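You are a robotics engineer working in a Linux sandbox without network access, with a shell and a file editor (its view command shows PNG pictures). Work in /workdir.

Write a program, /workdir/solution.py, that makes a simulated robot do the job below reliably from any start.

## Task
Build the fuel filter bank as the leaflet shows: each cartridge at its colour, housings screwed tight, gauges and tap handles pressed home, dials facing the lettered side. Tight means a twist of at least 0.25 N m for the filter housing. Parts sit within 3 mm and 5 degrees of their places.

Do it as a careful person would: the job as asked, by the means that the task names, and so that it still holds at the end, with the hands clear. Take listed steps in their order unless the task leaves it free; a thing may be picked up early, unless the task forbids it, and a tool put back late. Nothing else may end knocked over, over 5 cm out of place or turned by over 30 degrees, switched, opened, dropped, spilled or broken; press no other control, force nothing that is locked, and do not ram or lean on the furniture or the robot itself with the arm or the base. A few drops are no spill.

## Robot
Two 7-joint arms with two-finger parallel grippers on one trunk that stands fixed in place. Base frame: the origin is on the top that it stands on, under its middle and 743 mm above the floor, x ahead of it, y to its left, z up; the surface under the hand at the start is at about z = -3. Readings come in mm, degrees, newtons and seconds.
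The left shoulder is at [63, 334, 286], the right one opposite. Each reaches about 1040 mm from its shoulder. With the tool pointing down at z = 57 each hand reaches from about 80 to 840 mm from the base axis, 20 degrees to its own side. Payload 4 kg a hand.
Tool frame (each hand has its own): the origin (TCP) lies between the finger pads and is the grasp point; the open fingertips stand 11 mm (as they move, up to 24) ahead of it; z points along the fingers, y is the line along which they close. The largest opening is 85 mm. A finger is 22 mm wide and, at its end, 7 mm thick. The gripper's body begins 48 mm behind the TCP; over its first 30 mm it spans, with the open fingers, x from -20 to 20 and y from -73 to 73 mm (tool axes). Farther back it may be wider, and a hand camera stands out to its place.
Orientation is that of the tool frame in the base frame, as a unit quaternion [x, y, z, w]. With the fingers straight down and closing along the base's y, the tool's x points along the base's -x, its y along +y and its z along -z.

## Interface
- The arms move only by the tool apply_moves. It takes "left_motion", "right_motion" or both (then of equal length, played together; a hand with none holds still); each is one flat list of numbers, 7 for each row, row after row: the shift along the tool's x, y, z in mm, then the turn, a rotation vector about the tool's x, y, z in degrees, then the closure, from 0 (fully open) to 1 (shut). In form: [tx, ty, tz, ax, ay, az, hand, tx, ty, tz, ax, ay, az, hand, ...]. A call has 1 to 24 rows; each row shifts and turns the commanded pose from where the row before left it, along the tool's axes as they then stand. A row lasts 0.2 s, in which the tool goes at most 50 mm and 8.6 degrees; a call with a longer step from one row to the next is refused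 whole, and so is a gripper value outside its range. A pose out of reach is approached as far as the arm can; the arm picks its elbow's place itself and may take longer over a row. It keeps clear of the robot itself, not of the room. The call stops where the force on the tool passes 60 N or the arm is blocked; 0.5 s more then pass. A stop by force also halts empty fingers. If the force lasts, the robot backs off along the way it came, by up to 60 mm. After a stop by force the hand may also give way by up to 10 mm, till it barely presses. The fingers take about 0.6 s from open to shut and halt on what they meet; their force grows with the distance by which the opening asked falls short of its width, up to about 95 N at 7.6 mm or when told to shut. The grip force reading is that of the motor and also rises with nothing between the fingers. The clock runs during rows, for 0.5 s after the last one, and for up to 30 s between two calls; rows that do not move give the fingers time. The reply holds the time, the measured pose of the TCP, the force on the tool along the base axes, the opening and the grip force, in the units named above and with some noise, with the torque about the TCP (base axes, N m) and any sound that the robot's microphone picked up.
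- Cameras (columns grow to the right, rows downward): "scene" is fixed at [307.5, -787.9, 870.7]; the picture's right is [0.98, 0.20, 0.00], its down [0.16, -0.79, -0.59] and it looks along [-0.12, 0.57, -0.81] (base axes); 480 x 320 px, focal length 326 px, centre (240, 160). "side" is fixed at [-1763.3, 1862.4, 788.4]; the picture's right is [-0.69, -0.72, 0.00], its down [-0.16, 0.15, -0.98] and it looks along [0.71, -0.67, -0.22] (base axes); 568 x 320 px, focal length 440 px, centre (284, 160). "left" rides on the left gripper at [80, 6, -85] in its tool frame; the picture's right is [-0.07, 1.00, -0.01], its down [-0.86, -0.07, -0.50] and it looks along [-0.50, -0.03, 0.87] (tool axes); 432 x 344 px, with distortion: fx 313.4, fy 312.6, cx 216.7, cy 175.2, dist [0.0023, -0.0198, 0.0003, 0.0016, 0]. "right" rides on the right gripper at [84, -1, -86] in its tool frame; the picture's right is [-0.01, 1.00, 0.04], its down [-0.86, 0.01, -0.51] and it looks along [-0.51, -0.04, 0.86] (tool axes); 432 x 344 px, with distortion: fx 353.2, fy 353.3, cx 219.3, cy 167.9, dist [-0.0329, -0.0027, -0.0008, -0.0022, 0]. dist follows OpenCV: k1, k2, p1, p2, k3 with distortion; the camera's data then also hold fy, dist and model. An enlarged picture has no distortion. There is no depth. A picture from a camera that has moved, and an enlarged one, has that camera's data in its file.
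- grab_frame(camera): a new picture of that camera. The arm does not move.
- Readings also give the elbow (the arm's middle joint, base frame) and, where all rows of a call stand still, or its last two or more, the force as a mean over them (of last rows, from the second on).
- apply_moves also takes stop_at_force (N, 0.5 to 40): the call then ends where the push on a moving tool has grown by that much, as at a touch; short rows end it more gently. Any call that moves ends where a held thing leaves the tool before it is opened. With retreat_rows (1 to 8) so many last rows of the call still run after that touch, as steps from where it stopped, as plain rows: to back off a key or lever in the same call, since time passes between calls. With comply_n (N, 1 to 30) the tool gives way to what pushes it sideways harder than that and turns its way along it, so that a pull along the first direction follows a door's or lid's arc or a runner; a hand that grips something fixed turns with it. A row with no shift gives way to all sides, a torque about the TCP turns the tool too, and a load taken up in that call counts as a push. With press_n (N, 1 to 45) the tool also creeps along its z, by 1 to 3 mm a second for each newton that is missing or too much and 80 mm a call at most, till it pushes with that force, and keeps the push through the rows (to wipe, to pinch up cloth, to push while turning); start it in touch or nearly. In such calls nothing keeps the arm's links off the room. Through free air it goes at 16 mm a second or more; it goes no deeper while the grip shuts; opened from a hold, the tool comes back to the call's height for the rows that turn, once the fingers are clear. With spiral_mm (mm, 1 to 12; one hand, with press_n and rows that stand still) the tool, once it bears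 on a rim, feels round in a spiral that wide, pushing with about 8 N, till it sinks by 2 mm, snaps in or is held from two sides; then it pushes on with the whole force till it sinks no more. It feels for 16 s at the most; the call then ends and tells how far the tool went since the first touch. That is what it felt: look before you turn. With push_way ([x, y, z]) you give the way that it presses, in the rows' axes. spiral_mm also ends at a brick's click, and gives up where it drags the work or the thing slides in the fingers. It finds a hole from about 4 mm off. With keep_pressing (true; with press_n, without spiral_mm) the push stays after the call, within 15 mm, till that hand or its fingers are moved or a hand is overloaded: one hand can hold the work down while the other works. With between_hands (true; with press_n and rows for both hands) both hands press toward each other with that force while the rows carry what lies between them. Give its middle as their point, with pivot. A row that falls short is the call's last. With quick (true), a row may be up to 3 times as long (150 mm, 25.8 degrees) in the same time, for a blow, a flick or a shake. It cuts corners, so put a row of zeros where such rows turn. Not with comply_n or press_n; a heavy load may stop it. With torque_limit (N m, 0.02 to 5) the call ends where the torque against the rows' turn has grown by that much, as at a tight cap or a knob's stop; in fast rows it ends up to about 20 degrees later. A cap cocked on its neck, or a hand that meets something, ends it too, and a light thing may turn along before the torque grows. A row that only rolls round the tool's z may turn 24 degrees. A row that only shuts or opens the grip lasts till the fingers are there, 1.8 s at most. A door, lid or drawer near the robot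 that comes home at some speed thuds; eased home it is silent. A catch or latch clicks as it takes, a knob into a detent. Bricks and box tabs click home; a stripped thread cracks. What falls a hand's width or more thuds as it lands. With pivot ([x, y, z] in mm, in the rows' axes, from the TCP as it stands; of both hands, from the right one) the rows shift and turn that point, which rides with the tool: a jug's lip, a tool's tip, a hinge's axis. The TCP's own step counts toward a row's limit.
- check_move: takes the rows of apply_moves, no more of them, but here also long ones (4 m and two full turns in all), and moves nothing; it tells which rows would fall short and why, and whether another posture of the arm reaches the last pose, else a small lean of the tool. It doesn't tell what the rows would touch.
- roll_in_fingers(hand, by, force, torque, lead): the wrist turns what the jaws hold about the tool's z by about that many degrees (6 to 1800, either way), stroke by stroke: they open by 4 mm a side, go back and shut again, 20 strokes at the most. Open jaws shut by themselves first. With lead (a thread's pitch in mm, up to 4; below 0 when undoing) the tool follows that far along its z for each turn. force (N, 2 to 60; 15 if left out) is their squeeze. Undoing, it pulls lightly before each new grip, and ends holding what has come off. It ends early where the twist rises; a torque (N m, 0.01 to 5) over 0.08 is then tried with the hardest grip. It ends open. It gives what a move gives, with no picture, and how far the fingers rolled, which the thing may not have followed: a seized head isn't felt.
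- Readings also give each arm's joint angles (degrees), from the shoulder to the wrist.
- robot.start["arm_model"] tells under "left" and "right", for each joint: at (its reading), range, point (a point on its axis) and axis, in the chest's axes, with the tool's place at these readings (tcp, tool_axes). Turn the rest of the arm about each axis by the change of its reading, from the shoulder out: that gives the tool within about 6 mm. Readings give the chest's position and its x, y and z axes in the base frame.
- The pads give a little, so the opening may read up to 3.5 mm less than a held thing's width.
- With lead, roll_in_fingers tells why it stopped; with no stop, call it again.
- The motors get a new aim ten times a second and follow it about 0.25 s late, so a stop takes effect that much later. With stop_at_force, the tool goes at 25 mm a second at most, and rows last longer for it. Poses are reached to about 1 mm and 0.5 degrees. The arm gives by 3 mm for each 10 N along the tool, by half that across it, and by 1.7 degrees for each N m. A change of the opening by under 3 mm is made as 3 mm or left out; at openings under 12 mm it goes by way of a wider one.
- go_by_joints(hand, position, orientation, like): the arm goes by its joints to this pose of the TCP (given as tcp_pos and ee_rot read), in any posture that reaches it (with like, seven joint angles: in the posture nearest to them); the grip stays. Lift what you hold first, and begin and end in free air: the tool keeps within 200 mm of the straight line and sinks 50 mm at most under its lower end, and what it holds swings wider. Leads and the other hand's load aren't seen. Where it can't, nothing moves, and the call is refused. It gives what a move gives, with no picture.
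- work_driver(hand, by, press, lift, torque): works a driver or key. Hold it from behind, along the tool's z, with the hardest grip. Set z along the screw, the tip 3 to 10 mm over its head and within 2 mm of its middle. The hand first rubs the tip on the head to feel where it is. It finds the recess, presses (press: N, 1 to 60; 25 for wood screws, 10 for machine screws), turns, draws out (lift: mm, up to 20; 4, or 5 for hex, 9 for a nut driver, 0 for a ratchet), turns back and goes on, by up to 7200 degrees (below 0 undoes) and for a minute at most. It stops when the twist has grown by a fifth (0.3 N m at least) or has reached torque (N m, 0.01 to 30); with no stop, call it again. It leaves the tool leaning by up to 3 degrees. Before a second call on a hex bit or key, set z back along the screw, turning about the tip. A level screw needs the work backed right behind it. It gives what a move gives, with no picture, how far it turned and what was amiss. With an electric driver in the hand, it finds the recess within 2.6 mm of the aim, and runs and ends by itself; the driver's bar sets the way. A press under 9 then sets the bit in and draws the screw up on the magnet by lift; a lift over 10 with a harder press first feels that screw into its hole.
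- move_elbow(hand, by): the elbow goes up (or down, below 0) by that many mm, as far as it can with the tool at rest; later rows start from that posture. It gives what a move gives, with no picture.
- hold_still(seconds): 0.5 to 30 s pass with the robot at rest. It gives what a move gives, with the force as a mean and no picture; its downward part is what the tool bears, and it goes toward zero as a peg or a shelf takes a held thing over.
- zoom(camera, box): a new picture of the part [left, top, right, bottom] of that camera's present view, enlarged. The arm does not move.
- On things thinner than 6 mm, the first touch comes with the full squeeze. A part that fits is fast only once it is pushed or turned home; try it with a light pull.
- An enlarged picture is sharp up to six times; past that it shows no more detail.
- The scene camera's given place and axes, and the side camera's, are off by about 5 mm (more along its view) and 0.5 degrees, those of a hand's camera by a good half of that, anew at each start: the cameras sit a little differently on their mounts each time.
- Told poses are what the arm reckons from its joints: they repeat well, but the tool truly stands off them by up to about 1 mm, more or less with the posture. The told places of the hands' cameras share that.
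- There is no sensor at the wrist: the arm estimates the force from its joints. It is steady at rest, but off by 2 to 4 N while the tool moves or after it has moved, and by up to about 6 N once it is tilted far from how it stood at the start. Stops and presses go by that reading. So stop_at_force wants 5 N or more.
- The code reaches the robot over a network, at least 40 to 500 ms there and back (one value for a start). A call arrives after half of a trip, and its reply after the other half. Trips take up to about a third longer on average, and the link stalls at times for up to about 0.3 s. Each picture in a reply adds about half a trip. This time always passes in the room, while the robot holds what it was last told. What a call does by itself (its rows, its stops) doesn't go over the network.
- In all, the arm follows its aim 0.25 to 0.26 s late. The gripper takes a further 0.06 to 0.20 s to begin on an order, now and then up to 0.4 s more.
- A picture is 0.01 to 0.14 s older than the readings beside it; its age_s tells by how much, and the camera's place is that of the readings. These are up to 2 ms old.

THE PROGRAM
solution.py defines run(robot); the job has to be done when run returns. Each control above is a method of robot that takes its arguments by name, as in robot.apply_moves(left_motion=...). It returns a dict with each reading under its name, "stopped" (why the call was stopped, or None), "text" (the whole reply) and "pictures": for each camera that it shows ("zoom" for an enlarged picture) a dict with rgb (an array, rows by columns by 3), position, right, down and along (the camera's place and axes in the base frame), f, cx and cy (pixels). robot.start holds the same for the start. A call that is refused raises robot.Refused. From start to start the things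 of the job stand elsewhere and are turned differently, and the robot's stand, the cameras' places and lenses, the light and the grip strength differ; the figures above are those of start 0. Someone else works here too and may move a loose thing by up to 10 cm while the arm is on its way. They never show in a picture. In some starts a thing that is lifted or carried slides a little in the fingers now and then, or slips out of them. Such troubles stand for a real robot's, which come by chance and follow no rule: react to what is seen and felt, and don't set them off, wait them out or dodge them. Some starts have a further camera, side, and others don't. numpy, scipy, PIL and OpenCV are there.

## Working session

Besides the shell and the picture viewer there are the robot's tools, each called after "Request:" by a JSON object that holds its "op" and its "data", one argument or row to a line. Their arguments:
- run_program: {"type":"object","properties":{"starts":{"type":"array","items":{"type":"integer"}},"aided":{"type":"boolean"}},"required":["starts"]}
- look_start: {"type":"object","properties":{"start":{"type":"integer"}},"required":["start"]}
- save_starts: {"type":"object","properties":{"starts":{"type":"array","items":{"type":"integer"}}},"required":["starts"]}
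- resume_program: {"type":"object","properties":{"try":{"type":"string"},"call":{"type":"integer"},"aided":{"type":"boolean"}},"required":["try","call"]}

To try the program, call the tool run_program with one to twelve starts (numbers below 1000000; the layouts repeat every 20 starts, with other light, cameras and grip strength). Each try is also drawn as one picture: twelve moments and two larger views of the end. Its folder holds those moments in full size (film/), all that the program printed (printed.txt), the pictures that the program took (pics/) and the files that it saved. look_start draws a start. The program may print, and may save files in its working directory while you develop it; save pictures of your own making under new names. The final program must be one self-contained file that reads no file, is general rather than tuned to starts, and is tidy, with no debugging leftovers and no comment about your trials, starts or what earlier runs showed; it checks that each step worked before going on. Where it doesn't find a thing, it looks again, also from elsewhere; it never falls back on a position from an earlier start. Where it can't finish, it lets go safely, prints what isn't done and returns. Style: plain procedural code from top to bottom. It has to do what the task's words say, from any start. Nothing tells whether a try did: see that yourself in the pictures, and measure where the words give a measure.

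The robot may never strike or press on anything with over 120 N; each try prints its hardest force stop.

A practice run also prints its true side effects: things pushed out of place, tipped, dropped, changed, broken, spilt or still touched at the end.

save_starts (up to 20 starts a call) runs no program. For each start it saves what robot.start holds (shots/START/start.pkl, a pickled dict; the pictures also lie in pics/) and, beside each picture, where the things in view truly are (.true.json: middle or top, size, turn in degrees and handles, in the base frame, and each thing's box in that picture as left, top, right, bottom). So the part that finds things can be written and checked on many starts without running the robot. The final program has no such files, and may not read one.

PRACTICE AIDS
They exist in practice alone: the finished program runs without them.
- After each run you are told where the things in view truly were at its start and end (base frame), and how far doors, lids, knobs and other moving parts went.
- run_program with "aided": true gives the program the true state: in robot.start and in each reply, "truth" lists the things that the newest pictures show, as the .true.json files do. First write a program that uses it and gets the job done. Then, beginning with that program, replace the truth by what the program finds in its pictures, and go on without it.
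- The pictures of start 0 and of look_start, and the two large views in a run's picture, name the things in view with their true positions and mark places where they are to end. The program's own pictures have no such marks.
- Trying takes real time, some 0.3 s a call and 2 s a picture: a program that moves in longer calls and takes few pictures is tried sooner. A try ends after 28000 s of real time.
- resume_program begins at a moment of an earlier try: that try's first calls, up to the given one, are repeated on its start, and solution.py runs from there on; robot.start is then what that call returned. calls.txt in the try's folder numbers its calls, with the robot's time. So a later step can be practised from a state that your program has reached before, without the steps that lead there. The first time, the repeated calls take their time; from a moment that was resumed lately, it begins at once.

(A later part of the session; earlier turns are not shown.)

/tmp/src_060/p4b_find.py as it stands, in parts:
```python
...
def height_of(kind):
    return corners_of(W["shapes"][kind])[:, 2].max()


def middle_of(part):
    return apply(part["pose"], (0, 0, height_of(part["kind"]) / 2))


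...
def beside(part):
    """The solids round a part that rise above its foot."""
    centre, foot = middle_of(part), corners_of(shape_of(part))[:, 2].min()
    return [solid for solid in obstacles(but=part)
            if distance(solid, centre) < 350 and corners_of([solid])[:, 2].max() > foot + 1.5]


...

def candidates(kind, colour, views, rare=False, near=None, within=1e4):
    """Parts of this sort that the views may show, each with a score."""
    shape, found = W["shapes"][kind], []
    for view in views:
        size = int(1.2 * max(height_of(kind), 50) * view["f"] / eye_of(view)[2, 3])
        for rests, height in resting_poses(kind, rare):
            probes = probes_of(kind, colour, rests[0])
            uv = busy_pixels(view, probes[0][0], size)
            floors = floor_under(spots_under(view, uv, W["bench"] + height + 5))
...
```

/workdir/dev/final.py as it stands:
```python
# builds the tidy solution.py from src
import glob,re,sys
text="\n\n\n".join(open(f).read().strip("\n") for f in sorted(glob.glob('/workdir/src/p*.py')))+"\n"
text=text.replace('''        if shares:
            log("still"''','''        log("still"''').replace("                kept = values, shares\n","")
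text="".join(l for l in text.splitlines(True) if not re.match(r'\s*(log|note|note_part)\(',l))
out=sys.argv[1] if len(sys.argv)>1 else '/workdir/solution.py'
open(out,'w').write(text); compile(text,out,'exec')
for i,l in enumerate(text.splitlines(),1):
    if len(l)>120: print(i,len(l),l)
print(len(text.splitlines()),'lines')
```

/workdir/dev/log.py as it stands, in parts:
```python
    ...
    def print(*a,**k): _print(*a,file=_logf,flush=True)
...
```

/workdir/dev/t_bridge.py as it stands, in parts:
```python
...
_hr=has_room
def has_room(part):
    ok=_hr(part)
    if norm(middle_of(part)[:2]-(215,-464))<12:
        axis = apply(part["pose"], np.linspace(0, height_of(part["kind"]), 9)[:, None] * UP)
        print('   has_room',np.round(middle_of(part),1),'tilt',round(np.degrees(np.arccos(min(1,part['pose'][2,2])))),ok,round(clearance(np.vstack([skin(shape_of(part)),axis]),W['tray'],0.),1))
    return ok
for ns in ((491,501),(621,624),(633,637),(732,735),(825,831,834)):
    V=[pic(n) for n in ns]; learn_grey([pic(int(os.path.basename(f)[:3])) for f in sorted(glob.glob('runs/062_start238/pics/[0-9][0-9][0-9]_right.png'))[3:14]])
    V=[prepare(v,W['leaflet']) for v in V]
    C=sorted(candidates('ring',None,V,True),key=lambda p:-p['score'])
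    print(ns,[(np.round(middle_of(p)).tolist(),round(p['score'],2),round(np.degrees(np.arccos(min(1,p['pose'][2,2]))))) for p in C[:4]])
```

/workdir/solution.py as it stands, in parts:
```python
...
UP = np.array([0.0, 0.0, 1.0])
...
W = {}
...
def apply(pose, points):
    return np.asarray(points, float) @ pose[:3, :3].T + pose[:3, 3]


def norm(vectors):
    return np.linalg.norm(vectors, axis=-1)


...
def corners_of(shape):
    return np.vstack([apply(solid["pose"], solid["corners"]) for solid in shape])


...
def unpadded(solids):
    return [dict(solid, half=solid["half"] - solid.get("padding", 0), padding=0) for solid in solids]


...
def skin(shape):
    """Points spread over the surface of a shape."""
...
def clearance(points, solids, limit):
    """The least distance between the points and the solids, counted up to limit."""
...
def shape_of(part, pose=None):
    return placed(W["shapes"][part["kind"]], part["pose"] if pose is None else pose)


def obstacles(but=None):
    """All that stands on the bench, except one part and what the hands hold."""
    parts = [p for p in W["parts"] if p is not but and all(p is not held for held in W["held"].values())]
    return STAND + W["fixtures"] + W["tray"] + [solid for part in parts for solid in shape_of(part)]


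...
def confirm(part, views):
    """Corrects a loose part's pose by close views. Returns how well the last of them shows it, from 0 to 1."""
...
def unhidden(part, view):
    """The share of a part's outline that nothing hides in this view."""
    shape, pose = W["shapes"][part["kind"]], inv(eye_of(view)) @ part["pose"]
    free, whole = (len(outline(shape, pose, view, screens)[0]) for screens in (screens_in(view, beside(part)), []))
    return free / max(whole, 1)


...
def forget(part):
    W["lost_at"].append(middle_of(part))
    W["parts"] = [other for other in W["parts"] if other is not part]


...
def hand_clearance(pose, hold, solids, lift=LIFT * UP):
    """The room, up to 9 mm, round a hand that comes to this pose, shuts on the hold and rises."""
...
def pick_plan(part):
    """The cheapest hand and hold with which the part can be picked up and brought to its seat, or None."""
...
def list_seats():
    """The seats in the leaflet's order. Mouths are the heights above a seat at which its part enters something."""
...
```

```bash
cd /workdir && cat src/p6_hand.py; sed -n '/^def build/,$p' src/p7_job.py
```

```text
# ---------------------------------------------------------------- picking up, handing over, putting down

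# How much narrower than a part the fingers are told to be, which sets the force of the grip.
SQUEEZE = {"ring": 3, "tube": 3, "cartridge": 2.5, "plug": 4, "housing": 4, "handle": 8, "gauge": 8}


def held_pose(hand):
    return tool(hand) @ W["held"][hand]["in_hand"]


def present_hold(part):
    return dict(part["hold"], pose=inv(part["in_hand"]))


def fit_in_hand(hand, own, aside=()):
    """The held part's pose in the tool's frame, by the hand's own view and views from aside, and how well it fits."""
    part, pads = W["held"][hand], (0, 0, tip_reach(opening(hand)) - 6)
    shape = W["shapes"][part["kind"]]

    def pose_at(values):
        return nudge(part["in_hand"], values, pads)

    def seen_from(view, solids, screens=()):
        at = inv(eye_of(view)) @ tool(hand)
        return solids, view, lambda values: at @ shift(*values[6:]) @ pose_at(values), screens_in(view, screens)

    terms = [(shape, own, lambda values: tool_in_camera(hand) @ pose_at(values),
              placed(own["fingers"], tool_in_camera(hand)))] + [seen_from(view, shape) for view in aside]
    if part["kind"] == "gauge" and part["hold"]["top"]:
        # Only the stem tells how far the round body has pivoted between the pads, so it counts double.
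        terms += 2 * [seen_from(view, shape[:2], shape_of(part, held_pose(hand))[2:]) for view in aside]
    firm, slid = np.array([(1.5, 0.4, 2, 1, 3, 1, 0.4, 0.4, 0.4), (5, 0.4, 6, 1, 12, 1, 0.4, 0.4, 0.4)])
    if part["kind"] == "ring":
        firm[:4] = slid[:4] = 4, 0.6, 3, 8
    trials = [(firm, FINE, STILL, 0), (firm, WIDE, STILL, 0.03)]
    trials += [(slid, WIDE, (off, 0, ahead, 0, tilt, 0), 0.15)
               for tilt, ahead, off in itertools.product((0, 12, -12, 25, -25), (0, 5, 11, -5), (0, 6, -6))]
    best, pose = -1, None
    for spread, reaches, guess, handicap in trials:
        if best < 0.85 - handicap:
            values, shares = fit(terms, spread, reaches, (*guess, 0, 0, 0))
            if np.mean(shares) - handicap > best:
                best, pose = np.mean(shares) - handicap, pose_at(values)
                kept = values, shares
    note("in hand", terms, *kept)
    return pose, best


def measure_in_hand(hand, also=np.zeros((0, 3)), doubtful=False):
    """Measures how the held part sits in the fingers; in doubt the other hand looks too.

    Returns the hand's own view, which also shows the further points.
    """
    part = W["held"][hand]
    pause()
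    require(is_holding(hand), f"the {part['kind']} slipped out")
    corners = corners_of(shape_of(part, held_pose(hand)))
    view = look(hand, np.vstack([corners, also]), 16)
    pose, share = fit_in_hand(hand, view)
    if doubtful or share < 0.5 or norm((pose - part["in_hand"])[:3, 3]) > (8 if part["kind"] == "ring" else 3):
        aside = view_of(corners.mean(0), 280, points=corners, margin=20, leans=(60, 72, 48),
                        bearings=heading(tool(hand)[:3, 1]) + BOTH_SIDES)
        make_room(hand, [joints(hand)], 200)
        require(is_holding(hand), f"the {part['kind']} slipped out")
        pose, share = fit_in_hand(hand, view, aside)
    require(share > 0.42, f"the {part['kind']} is not clearly seen in the fingers")
    part["in_hand"] = pose
    return view


def take(hand, part, hold):
    """Closes in on a part from where the hand waits and grips it. Backs off again if that fails."""
    waiting, goal = W["aim"][hand], part["pose"] @ hold["pose"]
    if not (feel_to(hand, goal @ shift(z=-30)) or feel_to(hand, goal)):
        settle(hand, goal)
    if apart(tool(hand), goal) < 2.5:
        if part["kind"] == "ring":
            feel_to(hand, shift(z=-2.2) @ W["aim"][hand], 1)
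            glide(hand, sunk(hand, 0.4))
            log("ring depth", np.round(tool(hand)[:3, 3] - goal[:3, 3], 1))
        set_opening(hand, hold["width"] - SQUEEZE[part["kind"]])
        if is_holding(hand) and opening(hand) < hold["width"] + 3.5:
            part.update(hold=hold, in_hand=inv(tool(hand)) @ part["pose"])
            part["in_hand"][1, 3] = inv(hold["pose"])[1, 3]
            W["held"] = {hand: part, OTHER[hand]: None}
            return
        set_opening(hand, hold["open"])
    glide_freely(hand, waiting, 15)
    raise Setback(f"the {hand} hand missed the {part['kind']}")


def clings(hand, ring):
    """Whether a ring that was let go is seen to hang on the inner finger."""
    ring = dict(ring, pose=tool(hand) @ ring["in_hand"])
    pause()
    view = look(hand, corners_of(shape_of(ring)))
    _, share = refine(ring, [view], (1, 1, 2, 5, 2, 0.01), WIDE)
    note_part("clings", ring, view, _, share)
    log("clings", round(share, 2), np.round(_[:3, 3] - ring["pose"][:3, 3], 1))
    return share > 0.55


def strip_off(hand, ring):
    """Gets a clinging ring off the finger by nudging it against a side of the bank, just above the bench."""
    if ring["done"]:
        ring["done"], ring["seat"]["part"] = False, None
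    scale, grip = W["scale"], inv(ring["in_hand"])
    grip = turn(z=90 - heading(-ring["in_hand"][1, 3] * grip[:3, 1])) @ grip
    lying = [solid for part in loose_parts() if part is not ring for solid in shape_of(part)]
    points = np.vstack([hand_skin(round(opening(hand))), skin(shape_of(ring, ring["in_hand"]))])
    for x, spin in itertools.product((0, 38, -38, 76, -76, 114, -114), (0, 180)):
        place = W["bank"] @ turn(z=spin) @ shift(x * scale, 68 * scale, (7.5 - BANK_HEIGHT) * scale)
        way = [place @ shift(0, y, z) @ grip for y, z in ((4, APPROACH), (4, 0), (-12, 0), (-12, APPROACH))]
        if clearance(place[None, :3, 3], lying, 35) < 35 or clearance(apply(way[1], points), obstacles(ring), 1) < 1:
            continue
        angles = posture_for(hand, way)
        if angles is None:
            continue
        require(travel(hand, angles, way[1:]), f"the {hand} arm has no clear way")
        if not feel_to(hand, way[1]):
            feel_to(hand, way[2], 2)
        glide_freely(hand, way[3], 15)
        ring.update(pose=place @ shift(z=-5), tried=[])
        if not clings(hand, ring):
            return
    forget(ring)


def let_go(hand, hold):
    """Opens the fingers and draws the hand back."""
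    part, W["held"][hand], width = W["held"][hand], None, opening(hand)
    set_opening(hand, min(hold["open"], hold["width"] + 12))
    glide_freely(hand, tool(hand) @ shift(z=-APPROACH), 15)
    if part and part["kind"] == "ring":
        part["in_hand"][1, 3] += np.sign(part["in_hand"][1, 3]) * (opening(hand) - width) / 2
        if clings(hand, part):
            strip_off(hand, part)
            raise Setback("the ring clung to a finger")


def wait_at(hand, angles, hold, then=()):
    """Takes an empty hand to where it waits before a hold, and opens it for that hold."""
    set_opening(hand, min(opening(hand), hold["open"] - 8))
    require(travel(hand, angles, then), f"the {hand} arm has no clear way")
    set_opening(hand, hold["open"])
    pause()


def pick_up(plan, wary):
    """Picks a part up, after checking that it still lies there; if wary, that its neighbours do too."""
    part, hand, hold = plan["part"], plan["hand"], plan["hold"]
    part["pose"] = plan["pose"]
    part["tried"].append(part["pose"] @ hold["pose"])
    wait_at(hand, plan["angles"], hold, part["tried"][-1:])
    views = [prepare(look(hand), W["leaflet"]), look(hand, corners_of(shape_of(part)))]
    if confirm(part, views) > 0.5:
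        gone = vanished(views[:1], but=part) if wary else []
    else:
        gone = [part]
    for lost in gone:
        forget(lost)
    require(not gone, "a part is no longer where it was")
    gap = hand_clearance(part["pose"] @ hold["pose"], hold, beside(part), plan["lift"])
    require(gap > -0.5 and apart(part["pose"], plan["pose"]) < 15, "a part lies otherwise than it seemed")
    take(hand, part, hold)
    glide_freely(hand, shift(*plan["lift"]) @ W["aim"][hand], 15)
    measure_in_hand(hand)


def drag_out(plan):
    """Draws a part along the bench. It may turn in the pinch, so it has to be looked for afterwards."""
    part, hand, hold, poses = plan["part"], plan["hand"], plan["hold"], plan["poses"]
    part["tried"].append(poses[0])
    wait_at(hand, plan["angles"], hold, poses)
    feel_to(hand, poses[0])
    for width in np.arange(hold["open"] - 8, 6, -3.5):
        if not is_holding(hand):
            set_opening(hand, width)
    if not feel_to(hand, shift(z=2) @ W["aim"][hand]):
        feel_to(hand, shift(z=2) @ poses[-1])
    part["pose"] = tool(hand) @ inv(poses[0]) @ part["pose"]
    forget(part)
    set_opening(hand, hold["open"])
    glide_freely(hand, tool(hand) @ shift(z=-APPROACH), 15)


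def hand_over(giver):
    """Lets the other hand take the held part by its top."""
    part, taker = W["held"][giver], OTHER[giver]
    for _ in range(3):
        hold = present_hold(part)
        plan = handover_plan(giver, part, hold)
        require(plan and travel(giver, plan["angles"][giver]), "the hands cannot meet")
        measure_in_hand(giver)
        if apart(hold["pose"], inv(part["in_hand"])) < 3:
            break
    wait_at(taker, plan["angles"][taker], plan["hold"])
    require(is_holding(giver), f"the {part['kind']} slipped out")
    part["pose"] = held_pose(giver)
    pose, share = refine(part, [look(taker, corners_of(shape_of(part)))], (1, 1, 1, 1, 1, 1), WIDE)
    log("handover", round(share, 2), np.round(pose[:3, 3] - part["pose"][:3, 3], 1))
    if share > 0.5:
        part["pose"] = pose
    take(taker, part, plan["hold"])
    let_go(giver, hold)
    measure_in_hand(taker)


def free_places(hand):
    """Joint angles from which the held part can be lowered onto free bench; between the hands comes first."""
    part, solids = W["held"][hand], obstacles()
    rests = [poses[0] for poses, _ in resting_poses(part["kind"], rare=True)]
    rest = min(rests, key=lambda pose: slant(pose @ inv(part["in_hand"])))
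    spots = grid(range(150, 520, 25), W["bank"][1, 3] + np.arange(-500, 501, 25), W["bench"])
    spots = [spot for spot in spots if clearance(spot[None], solids, 75) >= 75]
    for spot in sorted(spots, key=lambda spot: norm(spot[:2] - (380, W["bank"][1, 3] / 3)))[:40]:
        for spin in (0, 45, -45, 90, -90, 135, -135, 180):
            pose = turn(z=spin) @ rest
            corners = corners_of(shape_of(part, pose))
            goal = shift(*spot - (*corners[:, :2].mean(0), corners[:, 2].min())) @ pose @ inv(part["in_hand"])
            if slant(goal) < 55 and hand_clearance(goal, part["hold"], solids) > 5:
                angles = posture_for(hand, [shift(z=APPROACH) @ goal, goal])
                if angles is not None:
                    yield angles


def put_down(hand):
    """Lowers the held part till it touches, on free bench if there is a way to some, and lets it go."""
    part = W["held"][hand]
    for angles in itertools.islice(free_places(hand), 4):
        if travel(hand, angles):
            break
    height = corners_of(shape_of(part, held_pose(hand)))[:, 2].min() - W["bench"]
    feel_to(hand, shift(z=-height - 2) @ W["aim"][hand])
    part.update(pose=held_pose(hand), tried=[])
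    let_go(hand, part["hold"])


# ---------------------------------------------------------------- fitting a part

# Heights above its seat: over the first a part is caught at the mouth, and under the second it may be let go.
CAUGHT = {"tube": 10, "cartridge": 50, "plug": 8.7, "housing": 8, "handle": 7.5, "gauge": 7.9}
ENTERED = {"ring": 3, "tube": 10, "cartridge": 60, "plug": 5, "housing": 8.6, "handle": 5, "gauge": 5}

# The push, in N, that a part gets while it is still held.
FIRST_PUSH = {"plug": 45, "handle": 32, "gauge": 32}
PUSH_OPENING = {"ring": 41, "cartridge": 19}
TIGHT, PITCH, STROKE = 0.5, 2.0, 45.0


def bring_over_seat(hand):
    """Carries the held part to above its seat. Returns the tool's pose at which the part would sit in the seat."""
    part = W["held"][hand]
    for _ in range(3):
        hold = present_hold(part)
        plan = seat_plan(hand, part, hold)
        require(plan and travel(hand, plan["angles"], [plan["goal"] @ hold["pose"]]), "there is no way to the seat")
        view = measure_in_hand(hand, corners_of(shape_of(part, plan["goal"])), doubtful=part["kind"] == "gauge")
        if apart(hold["pose"], inv(part["in_hand"])) < 3:
            break
    fitted = [other for other in W["parts"] if other["done"]]
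    tubes = [p for p in fitted if p["kind"] == "tube" and off_seat(p["pose"], part["seat"]) < 5]
    marks = placed(scaled(BANK_EDGES, W["scale"]), W["bank"]) + [solid for p in fitted for solid in shape_of(p)]
    offset = np.zeros(3)
    for shape, screens, spread in [(marks, [], 0.7)] + [(shape_of(tube), beside(tube), 0.25) for tube in tubes]:
        term = (shape, view, lambda values: inv(eye_of(view)) @ shift(*offset + values),
                screens_in(view, placed(screens, shift(z=-1)) + shape_of(part, held_pose(hand))))
        values, (share,) = fit([term], (spread, spread, spread / 3), FINE)
        note("seat", [term], values, [share])
        offset = offset + values * (share > 0.4)
    if part["kind"] == "cartridge" and share < 0.4:
        tubes[0]["seat"]["home"] = False
        raise Setback("its tube is not seen")
    return shift(*offset) @ plan["goal"] @ inv(part["in_hand"])


def lower(hand, goal, seat):
    """Moves down toward the goal, carefully through each mouth of the seat, till something stops the hand."""
    for mouth in seat["mouths"]:
        if feel_to(hand, shift(z=mouth + 3) @ goal):
            return
        settle(hand, shift(z=mouth + 3) @ goal)
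        if feel_to(hand, shift(z=max(-9, seat["let_go"] - mouth - 3)) @ W["aim"][hand], 1.2):
            return
    if not seat["let_go"] and feel_to(hand, shift(z=-1) @ goal, 3) and tool(hand)[2, 3] > goal[2, 3] + 15:
        pause()
        feel_to(hand, shift(z=-1) @ goal, 1.5)


def insert(hand):
    """Sets the held part into its seat and lets it go."""
    part = W["held"][hand]
    kind, seat, W["snapped"] = part["kind"], part["seat"], False
    for _ in range(3):
        goal = bring_over_seat(hand)

        def height():
            return tool(hand)[2, 3] - goal[2, 3] - seat["let_go"]

        lower(hand, goal, seat)
        log("lowered", kind, np.round(tool(hand)[:3, 3] - goal[:3, 3], 1))
        pause()
        if is_holding(hand) and kind != "ring" and height() < seat["mouths"][-1] + 2:
            if height() > CAUGHT[kind] * W["scale"]:
                press(hand, 8 if kind == "cartridge" else 12, spiral_mm=3)
            if kind in FIRST_PUSH or height() > ENTERED[kind] * W["scale"]:
                press(hand, FIRST_PUSH.get(kind, 6))
            log("pushed", kind, np.round(tool(hand)[:3, 3] - goal[:3, 3], 1))
        if height() < ENTERED[kind] * W["scale"] or not is_holding(hand):
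            leave_on_seat(part)
            return let_go(hand, part["hold"])
        glide_freely(hand, shift(z=seat["mouths"][0] + WAITING) @ goal, 15)
        measure_in_hand(hand, doubtful=True)
    raise Setback(f"the {kind} does not go into its seat")


def off_seat(pose, seat):
    return norm((pose - seat["pose"])[:2, 3])


def leave_on_seat(part):
    part.update(pose=part["seat"]["pose"], done=True)
    part["seat"]["part"] = part


def find_on_seat(part, view):
    """The pose in which a view shows the part on its seat, a little above it or hanging on a boss; or None."""
    starts, least, within = [(shift(z=up), 1) for up in (0, 6)], 0.55, 4
    if part["kind"] == "ring":
        starts += [(shift(z=up), 5) for up in (0, 6, 12)]
        starts += [(turn(z=spin) @ shift(off, 0, up) @ turn(y=tilt), 5) for spin in range(0, 360, 30)
                   for off, up, tilt in ((0, 6, 12), (2, 10, 22), (6, 10, 24), (10, 10, 24))]
        least, within = 0.65, 15
    results = [refine(part, [view], (0.7, 0.7, 3, tilt, tilt, 2), (12,) + FINE, part["pose"] @ start)
               for start, tilt in starts]
    pose, share = max(results, key=lambda result: result[1])
    note_part("on seat", part, view, pose, share)
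    log("on seat", part["kind"], np.round(pose[:3, 3] - part["pose"][:3, 3], 1), np.round(pose[:2, 2], 2), round(share, 2))
    return pose if share > least and off_seat(pose, part["seat"]) < within else None


def check_seat(part):
    """Where the part is seen on its seat, from where the nearest hand stands or else from two sides; or None."""
    corners = corners_of(shape_of(part))
    hand = min(HANDS, key=lambda hand: norm(tool(hand)[:3, 3] - middle_of(part)))
    pause()
    pose = find_on_seat(part, look(hand, corners, 15))
    for bearings in ((180, 135, 225), (0, 45, 315, 90, 270)):
        if pose is None:
            for view in view_of(middle_of(part), 320, points=corners, leans=(22, 12), bearings=bearings):
                pose = find_on_seat(part, view)
    return pose


def unseat(part):
    """Notes that a part is not on its seat: it is loose if it is seen perched near the mouth, and else lost."""
    seat, views = part["seat"], []
    seat["part"] = None
    part.update(done=False, tried=[], pose=shift(z=seat["mouths"][0]) @ seat["pose"])
    for bearings in ((90, 135, 45), (270, 225, 315)):
        views += view_of(middle_of(part), 320, points=corners_of(shape_of(part)), margin=25, leans=(25, 15),
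                         bearings=bearings)
    results = [refine(part, views, (4, 4, 3, 6, 6, 6), WIDE, shift(x, y, z) @ part["pose"])
               for x, y, z in itertools.product(range(-9, 10, 6), range(-9, 10, 6), (0, -6)) if views]
    pose, share = max(results, key=lambda result: result[1], default=(None, 0))
    log("perched", share)
    if share > 0.6:
        part["pose"] = pose
    else:
        forget(part)


def come_over(part, holds):
    """Brings a hand over a part that is on its seat. Returns the hand, the handiest of the holds and its pose."""
    options = []
    for hand, hold in itertools.product(HANDS, holds):
        plan = seat_plan(hand, part, hold)
        if plan:
            cost = plan["cost"] + 18 * abs(hold["tilt"]) + 0.1 * norm(tool(hand)[:3, 3] - middle_of(part))
            options.append((cost, plan, hand, hold))
    require(options, f"no hand reaches the top of the {part['kind']}")
    _, plan, hand, hold = min(options, key=lambda option: option[0])
    wait_at(hand, plan["angles"], hold, [plan["goal"] @ hold["pose"]])
    return hand, hold, plan["goal"] @ hold["pose"]


def wipe_boss(hand, goal, width, astray):
    """Wipes the fingertips outward over the top of a boss, which draws a ring that hangs so far astray off its rim."""
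    set_opening(hand, width - 8 - 2 * np.clip(astray, 2, 8))
    feel_to(hand, goal, 2)
    log("wipe", np.round(tool(hand)[:3, 3] - goal[:3, 3], 1))
    glide(hand, sunk(hand, 2.2))
    set_opening(hand, width)


def push_down(part, newtons, astray=0.0, **wishes):
    """Pushes on a part's top with the fingertips. Returns how far above its seat the part is then felt to be."""
    width = PUSH_OPENING.get(part["kind"], 0) * W["scale"]
    hand, _, goal = come_over(part, [dict(hold, **wishes) for hold in pushing_holds(part["kind"], width)])
    if not feel_to(hand, shift(z=22 if width else 10) @ goal):
        if part["kind"] == "ring":
            wipe_boss(hand, goal, width, astray)
        feel_to(hand, shift(z=-6) @ goal, 2)
    log("touched", part["kind"], np.round(tool(hand)[:3, 3] - goal[:3, 3], 1))
    if newtons > 8 and tool(hand)[2, 3] > goal[2, 3] - 3:
        press(hand, min(newtons, 45))
        if newtons > 45:
            glide(hand, shift(z=0.3 * (45 - newtons)) @ W["aim"][hand], 0.5)
    height = tool(hand)[2, 3] - goal[2, 3]
    log("felt", part["kind"], np.round(tool(hand)[:3, 3] - goal[:3, 3], 1))
    if width:
        glide(hand, tool(hand))
        set_opening(hand, width + 14)
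    glide_freely(hand, shift(z=height + APPROACH) @ goal, 15)
    return height


def roll(hand, hold, by, torque):
    """Turns a housing with an upright hand. Tells whether the twist rose to the torque."""
    for _ in range(4 if by > 0 else 1):
        stopped = call("roll_in_fingers", hand=hand, by=by, force=20 if by > 0 else 40, torque=torque,
                       lead=float(PITCH * np.sign(by)))["stopped"]
        if stopped:
            break
    W["aim"][hand], W["closure"][hand] = tool(hand), 1 - opening(hand) / FULL_OPENING
    set_opening(hand, hold["open"])
    return "torque asked for" in (stopped or "")


def wind(hand, hold, by, torque):
    """Turns a housing with a leaning hand, which swings round it in strokes. Tells whether the twist rose so far."""
    housing, way = W["aim"][hand] @ inv(hold["pose"]), np.sign(by)
    for turned in np.arange(0, 1.5 * by, way * STROKE):
        level = shift(z=-PITCH * turned / 360) @ housing
        set_opening(hand, hold["open"])
        glide_freely(hand, level @ turn(z=way * STROKE / 2) @ hold["pose"])
        set_opening(hand, hold["width"] - 8)
        stopped = glide(hand, level @ shift(z=-way * 0.5) @ turn(z=-way * STROKE / 2) @ hold["pose"], spin=2,
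                        torque_limit=torque)
        log("wind", turned, stopped, W["now"][hand + "_ft_torque"], W["now"][hand + "_ft_force"])
        if stopped:
            break
    set_opening(hand, hold["open"])
    return "torque" in (stopped or "")


def screw_down(part, undo_first):
    """Turns a housing that sits on its thread. Tells whether the twist rose to the tight torque."""
    holds = [hold for hold in top_holds("housing", 12) if hold["spin"] == 0 and abs(hold["tilt"]) <= 12]
    hand, hold, goal = come_over(part, holds)
    require(not feel_to(hand, shift(z=50) @ goal), "something is in the way above the housing")
    pause()
    pose = find_on_seat(part, look(hand, corners_of(shape_of(part)), 15))
    goal = shift(*((0, 0) if pose is None else (pose - part["pose"])[:2, 3]), 6.5) @ goal
    require(not feel_to(hand, goal), "the fingers do not pass the housing")
    settle(hand, goal)
    twist = wind if hold["tilt"] else roll
    if undo_first:
        twist(hand, hold, -540, 0.9)
    set_opening(hand, hold["width"] - SQUEEZE["housing"])
    press(hand, 8)
    tight = twist(hand, hold, 1440, TIGHT)
    let_go(hand, hold)
    return tight


def secure(part):
    """Checks that a part is on its seat, and presses or screws it home."""
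    kind = part["kind"]
    pose = check_seat(part)
    for spin in (0, 90, 45, 135) if kind in ("ring", "tube", "cartridge") else ():
        if pose is None or pose[2, 3] > part["pose"][2, 3] + 2 or norm(pose[:2, 2]) > 0.1:
            if pose is not None and kind == "ring":
                spin = heading(pose[:3, 2] @ part["pose"][:3, :3]) + 90
            push_down(part, 10, 6 if pose is None else off_seat(pose, part["seat"]), best_turn=spin)
            pose = check_seat(part)
    if pose is None:
        unseat(part)
        raise Setback(f"the {kind} is not on its seat")
    if kind == "housing":
        home = any(screw_down(part, undo_first) and push_down(part, 8) < 2 for undo_first in (False, True))
    elif kind in FIRST_PUSH:
        home = (push_down(part, 45) < 1.2 and (kind == "plug" or W["snapped"])) or push_down(part, 54) < 2
    else:
        home = pose[2, 3] < part["pose"][2, 3] + 3
    require(home, f"the {kind} is not home")
    if kind == "gauge":
        find_dial(part)
        if apart(part["pose"], part["seat"]["pose"]) > 90:
            part["done"], part["seat"]["part"] = False, None
            raise Setback("the dial faces away from the lettered side")
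def build(seats):
    """Always works on the first seat whose part is not home, trying anew after a setback. Returns the seats left."""
    while (left := [seat for seat in seats if not seat["home"]]) and left[0]["attempts"] < ATTEMPTS:
        left[0]["attempts"] += 1
        try:
            fill(left[0])
        except Setback as trouble:
            print(f"Setback with a {left[0]['kind']}: {trouble}.")
    return left


def stand_clear():
    """Frees the hands and draws both arms back from the work."""
    try:
        free_hands()
        for hand in HANDS:
            any(travel(hand, parked) for parked in parkings(hand, (0, 30, -30)))
    except Setback as trouble:
        print(f"The hands could not be drawn back: {trouble}.")


def begin(robot):
    W.update(robot=robot, now=robot.start, bench=-3.0, scale=1.0, shapes=SHAPES, parts=[], lost_at=[], fixtures=[],
             tray=[], held=dict.fromkeys(HANDS), closure=dict.fromkeys(HANDS, 1.0), grey={}, snapped=False,
             lens_error=dict.fromkeys(HANDS, np.eye(4)), mounts={hand: [] for hand in HANDS})
    W["aim"] = {hand: tool(hand) for hand in HANDS}


def run(robot):
    begin(robot)
    try:
        survey()
    except Setback as trouble:
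        print(f"Nothing is fitted: {trouble}.")
        return
    left = build(list_seats())
    stand_clear()
    names = [" ".join(filter(None, sort_of(seat)[::-1])) for seat in left]
    print(f"Not done: {', '.join(names)}." if left else "The filter bank is built.")
```

```bash
cd /workdir && sed -i 's/{n}_{h}/{n:03d}_{h}/g' dev/t_bridge.py && timeout 100 python3 dev/t_bridge.py; cmp solution.py dev/solution_060.py && echo unchanged
```

```text
bench -6.68793720585521 scale 1.0124582989956272 [([268.0, -606.0, 12.0], False), ([286.0, -88.0, 29.0], True), ([279.0, -11.0, 29.0], True)]
   has_room [ 215. -457.   12.] tilt 0 False -6.8
(491, 501) [([270.0, -604.0, 12.0], 0.62, 0), ([456.0, -419.0, -5.0], 0.45, 0), ([277.0, -618.0, 12.0], 0.3, 0), ([265.0, -251.0, -1.0], 0.29, 0)]
   has_room [ 213.9 -456.    12. ] tilt 0 False -6.6
(621, 624) [([240.0, -589.0, 12.0], 0.44, 0), ([262.0, -572.0, 12.0], 0.41, 0), ([294.0, -609.0, 12.0], 0.32, 0), ([272.0, -625.0, 12.0], 0.31, 0)]
   has_room [ 215.5 -462.7   12. ] tilt 0 False -6.8
(633, 637) [([274.0, -619.0, 12.0], 0.35, 0), ([262.0, -566.0, 12.0], 0.32, 0), ([326.0, -251.0, 29.0], 0.31, 0), ([205.0, -207.0, -5.0], 0.31, 0)]
   has_room [ 214.  -461.1   12. ] tilt 0 False -6.8
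(732, 735) [([448.0, -561.0, -5.0], 0.54, 0), ([457.0, -417.0, -5.0], 0.47, 0), ([217.0, -509.0, 12.0], 0.37, 0), ([274.0, -619.0, 12.0], 0.37, 0)]
   has_room [ 215.6 -458.3   12. ] tilt 0 False -6.6
(825, 831, 834) [([452.0, -565.0, -5.0], 0.61, 0), ([455.0, -418.0, -5.0], 0.43, 0), ([361.0, -169.0, -5.0], 0.41, 0), ([331.0, -245.0, 29.0], 0.41, 0)]
unchanged
```

```bash
cd /workdir && python3 - <<'E'
f='src/p4b_find.py'; s=open(f).read()
old=s[s.index('def has_room(part):'):s.index('def candidates(')]
new='''def has_room(part):
    """Whether the part would not stick in the bench or in another thing; rings and tubes go over the tray's posts."""
    axis = apply(part["pose"], np.linspace(0, height_of(part["kind"]), 9)[:, None] * UP)
    points = np.vstack([skin(shape_of(part)), axis])
    posts = {"ring": W["tray"][1:9], "tube": W["tray"][6:9]}.get(part["kind"], W["tray"][6:9])
    solids = unpadded(solid for solid in obstacles() if all(solid is not post for post in posts))
    return clearance(points, solids, 0.0) > -5 and corners_of(shape_of(part))[:, 2].min() > W["bench"] - 4


'''.replace('''{"ring": W["tray"][1:9], "tube": W["tray"][6:9]}.get(part["kind"], W["tray"][6:9])''','''W["tray"][1:9] if part["kind"] == "ring" else W["tray"][6:9]''')
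open(f,'w').write(s.replace(old,new))
E
cat >> dev/t_bridge.py <<'E'
    for c in C[:4]:
        if norm(middle_of(c)[:2]-(215,-464))<12:
            for v in V:
                sc=confirm(c,[v]); print('     confirm',round(sc,2),round(unhidden(c,v),2),np.round(middle_of(c),1),'axis',np.round(c['pose'][:3,2],2))
            c['seat']=[s for s in list_seats() if s['kind']=='ring'][2]
            W['parts'].append(c)
            pl=pick_plan(c)
            print('     plan',pl and (pl['hand'],round(pl['cost']),pl['hold']['tilt'],np.round((pl['pose']@pl['hold']['pose'])[:3,3]),round(hand_clearance(pl['pose']@pl['hold']['pose'],pl['hold'],beside(c)),1)))
            forget(c); break
E
timeout 280 python3 dev/t_bridge.py
```

```text
bench -6.68793720585521 scale 1.0124582989956272 [([268.0, -606.0, 12.0], False), ([286.0, -88.0, 29.0], True), ([279.0, -11.0, 29.0], True)]
   has_room [ 215. -457.   12.] tilt 0 True -6.8
(491, 501) [([214.0, -456.0, 12.0], 0.71, 0), ([270.0, -604.0, 12.0], 0.62, 0), ([456.0, -419.0, -5.0], 0.45, 0), ([201.0, -455.0, 12.0], 0.3, 0)]
     confirm 0.89 0.93 [ 214.3 -455.4   12.1] axis [-0. -0.  1.]
     confirm 1.0 0.89 [ 211.4 -459.8   12.2] axis [-0. -0.  1.]
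     plan ('left', 145, 32, array([ 189., -454.,   37.]), np.float64(8.0))
   has_room [ 213.9 -456.    12. ] tilt 0 True -6.6
(621, 624) [([215.0, -460.0, 18.0], 0.84, 6), ([240.0, -589.0, 12.0], 0.44, 0), ([262.0, -572.0, 12.0], 0.41, 0), ([334.0, -578.0, 12.0], 0.37, 0)]
     confirm 0.92 1.0 [ 215.2 -459.7   18. ] axis [-0.1  -0.04  0.99]
     confirm 0.95 1.0 [ 215.6 -459.6   18. ] axis [-0.1  -0.04  0.99]
     plan ('left', 145, 32, array([ 192., -451.,   41.]), np.float64(7.5))
   has_room [ 215.5 -462.7   12. ] tilt 0 True -6.8
(633, 637) [([215.0, -462.0, 12.0], 0.74, 0), ([274.0, -619.0, 12.0], 0.35, 0), ([333.0, -576.0, 12.0], 0.33, 0), ([262.0, -566.0, 12.0], 0.32, 0)]
     confirm 0.99 0.95 [ 215.  -461.2   12.1] axis [-0.  0.  1.]
     confirm 1.0 0.93 [ 213.7 -461.8   12.2] axis [-0.  0.  1.]
     plan ('right', 155, 32, array([ 193., -471.,   37.]), np.float64(6.7))
   has_room [ 214.  -461.1   12. ] tilt 0 True -6.8
(732, 735) [([215.0, -460.0, 12.0], 0.89, 0), ([448.0, -561.0, -5.0], 0.54, 0), ([457.0, -417.0, -5.0], 0.47, 0), ([217.0, -509.0, 12.0], 0.37, 0)]
     confirm 0.97 0.93 [ 214.4 -460.5   12.1] axis [-0.  0.  1.]
     confirm 1.0 0.93 [ 215.  -460.3   12.2] axis [-0.  0.  1.]
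     plan ('right', 163, 32, array([ 193., -467.,   37.]), np.float64(5.1))
   has_room [ 215.6 -458.3   12. ] tilt 0 True -6.6
(825, 831, 834) [([215.0, -460.0, 18.0], 0.78, 5), ([452.0, -565.0, -5.0], 0.61, 0), ([455.0, -418.0, -5.0], 0.43, 0), ([361.0, -169.0, -5.0], 0.41, 0)]
     confirm 0.91 1.0 [ 215.1 -460.    18. ] axis [-0.08 -0.03  1.  ]
     confirm 0.93 1.0 [ 215.3 -460.4   18. ] axis [-0.08 -0.03  1.  ]
     confirm 0.97 1.0 [ 212.2 -461.5   18. ] axis [-0.08 -0.03  1.  ]
     plan ('left', 138, 32, array([ 189., -453.,   42.]), 9.0)
```

```bash
cd /workdir && python3 dev/final.py && diff solution.py dev/solution_060.py; cp solution.py dev/solution_063.py && python3 -c "import ast;ast.parse(open('solution.py').read())" && awk 'length>120' solution.py | wc -l
```

```text
2320 lines
1194c1194
<     """Whether the part would not stick in the bench or in another thing; rings and tubes go over the tray's posts."""
---
>     """Whether the part would not stick in the bench or in any other thing; a tube may stand on a peg of the tray."""
1197,1198c1197
<     posts = W["tray"][1:9] if part["kind"] == "ring" else W["tray"][6:9]
<     solids = unpadded(solid for solid in obstacles() if all(solid is not post for post in posts))
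---
>     solids = unpadded(solid for solid in obstacles() if all(solid is not peg for peg in W["tray"][6:9]))
0
```

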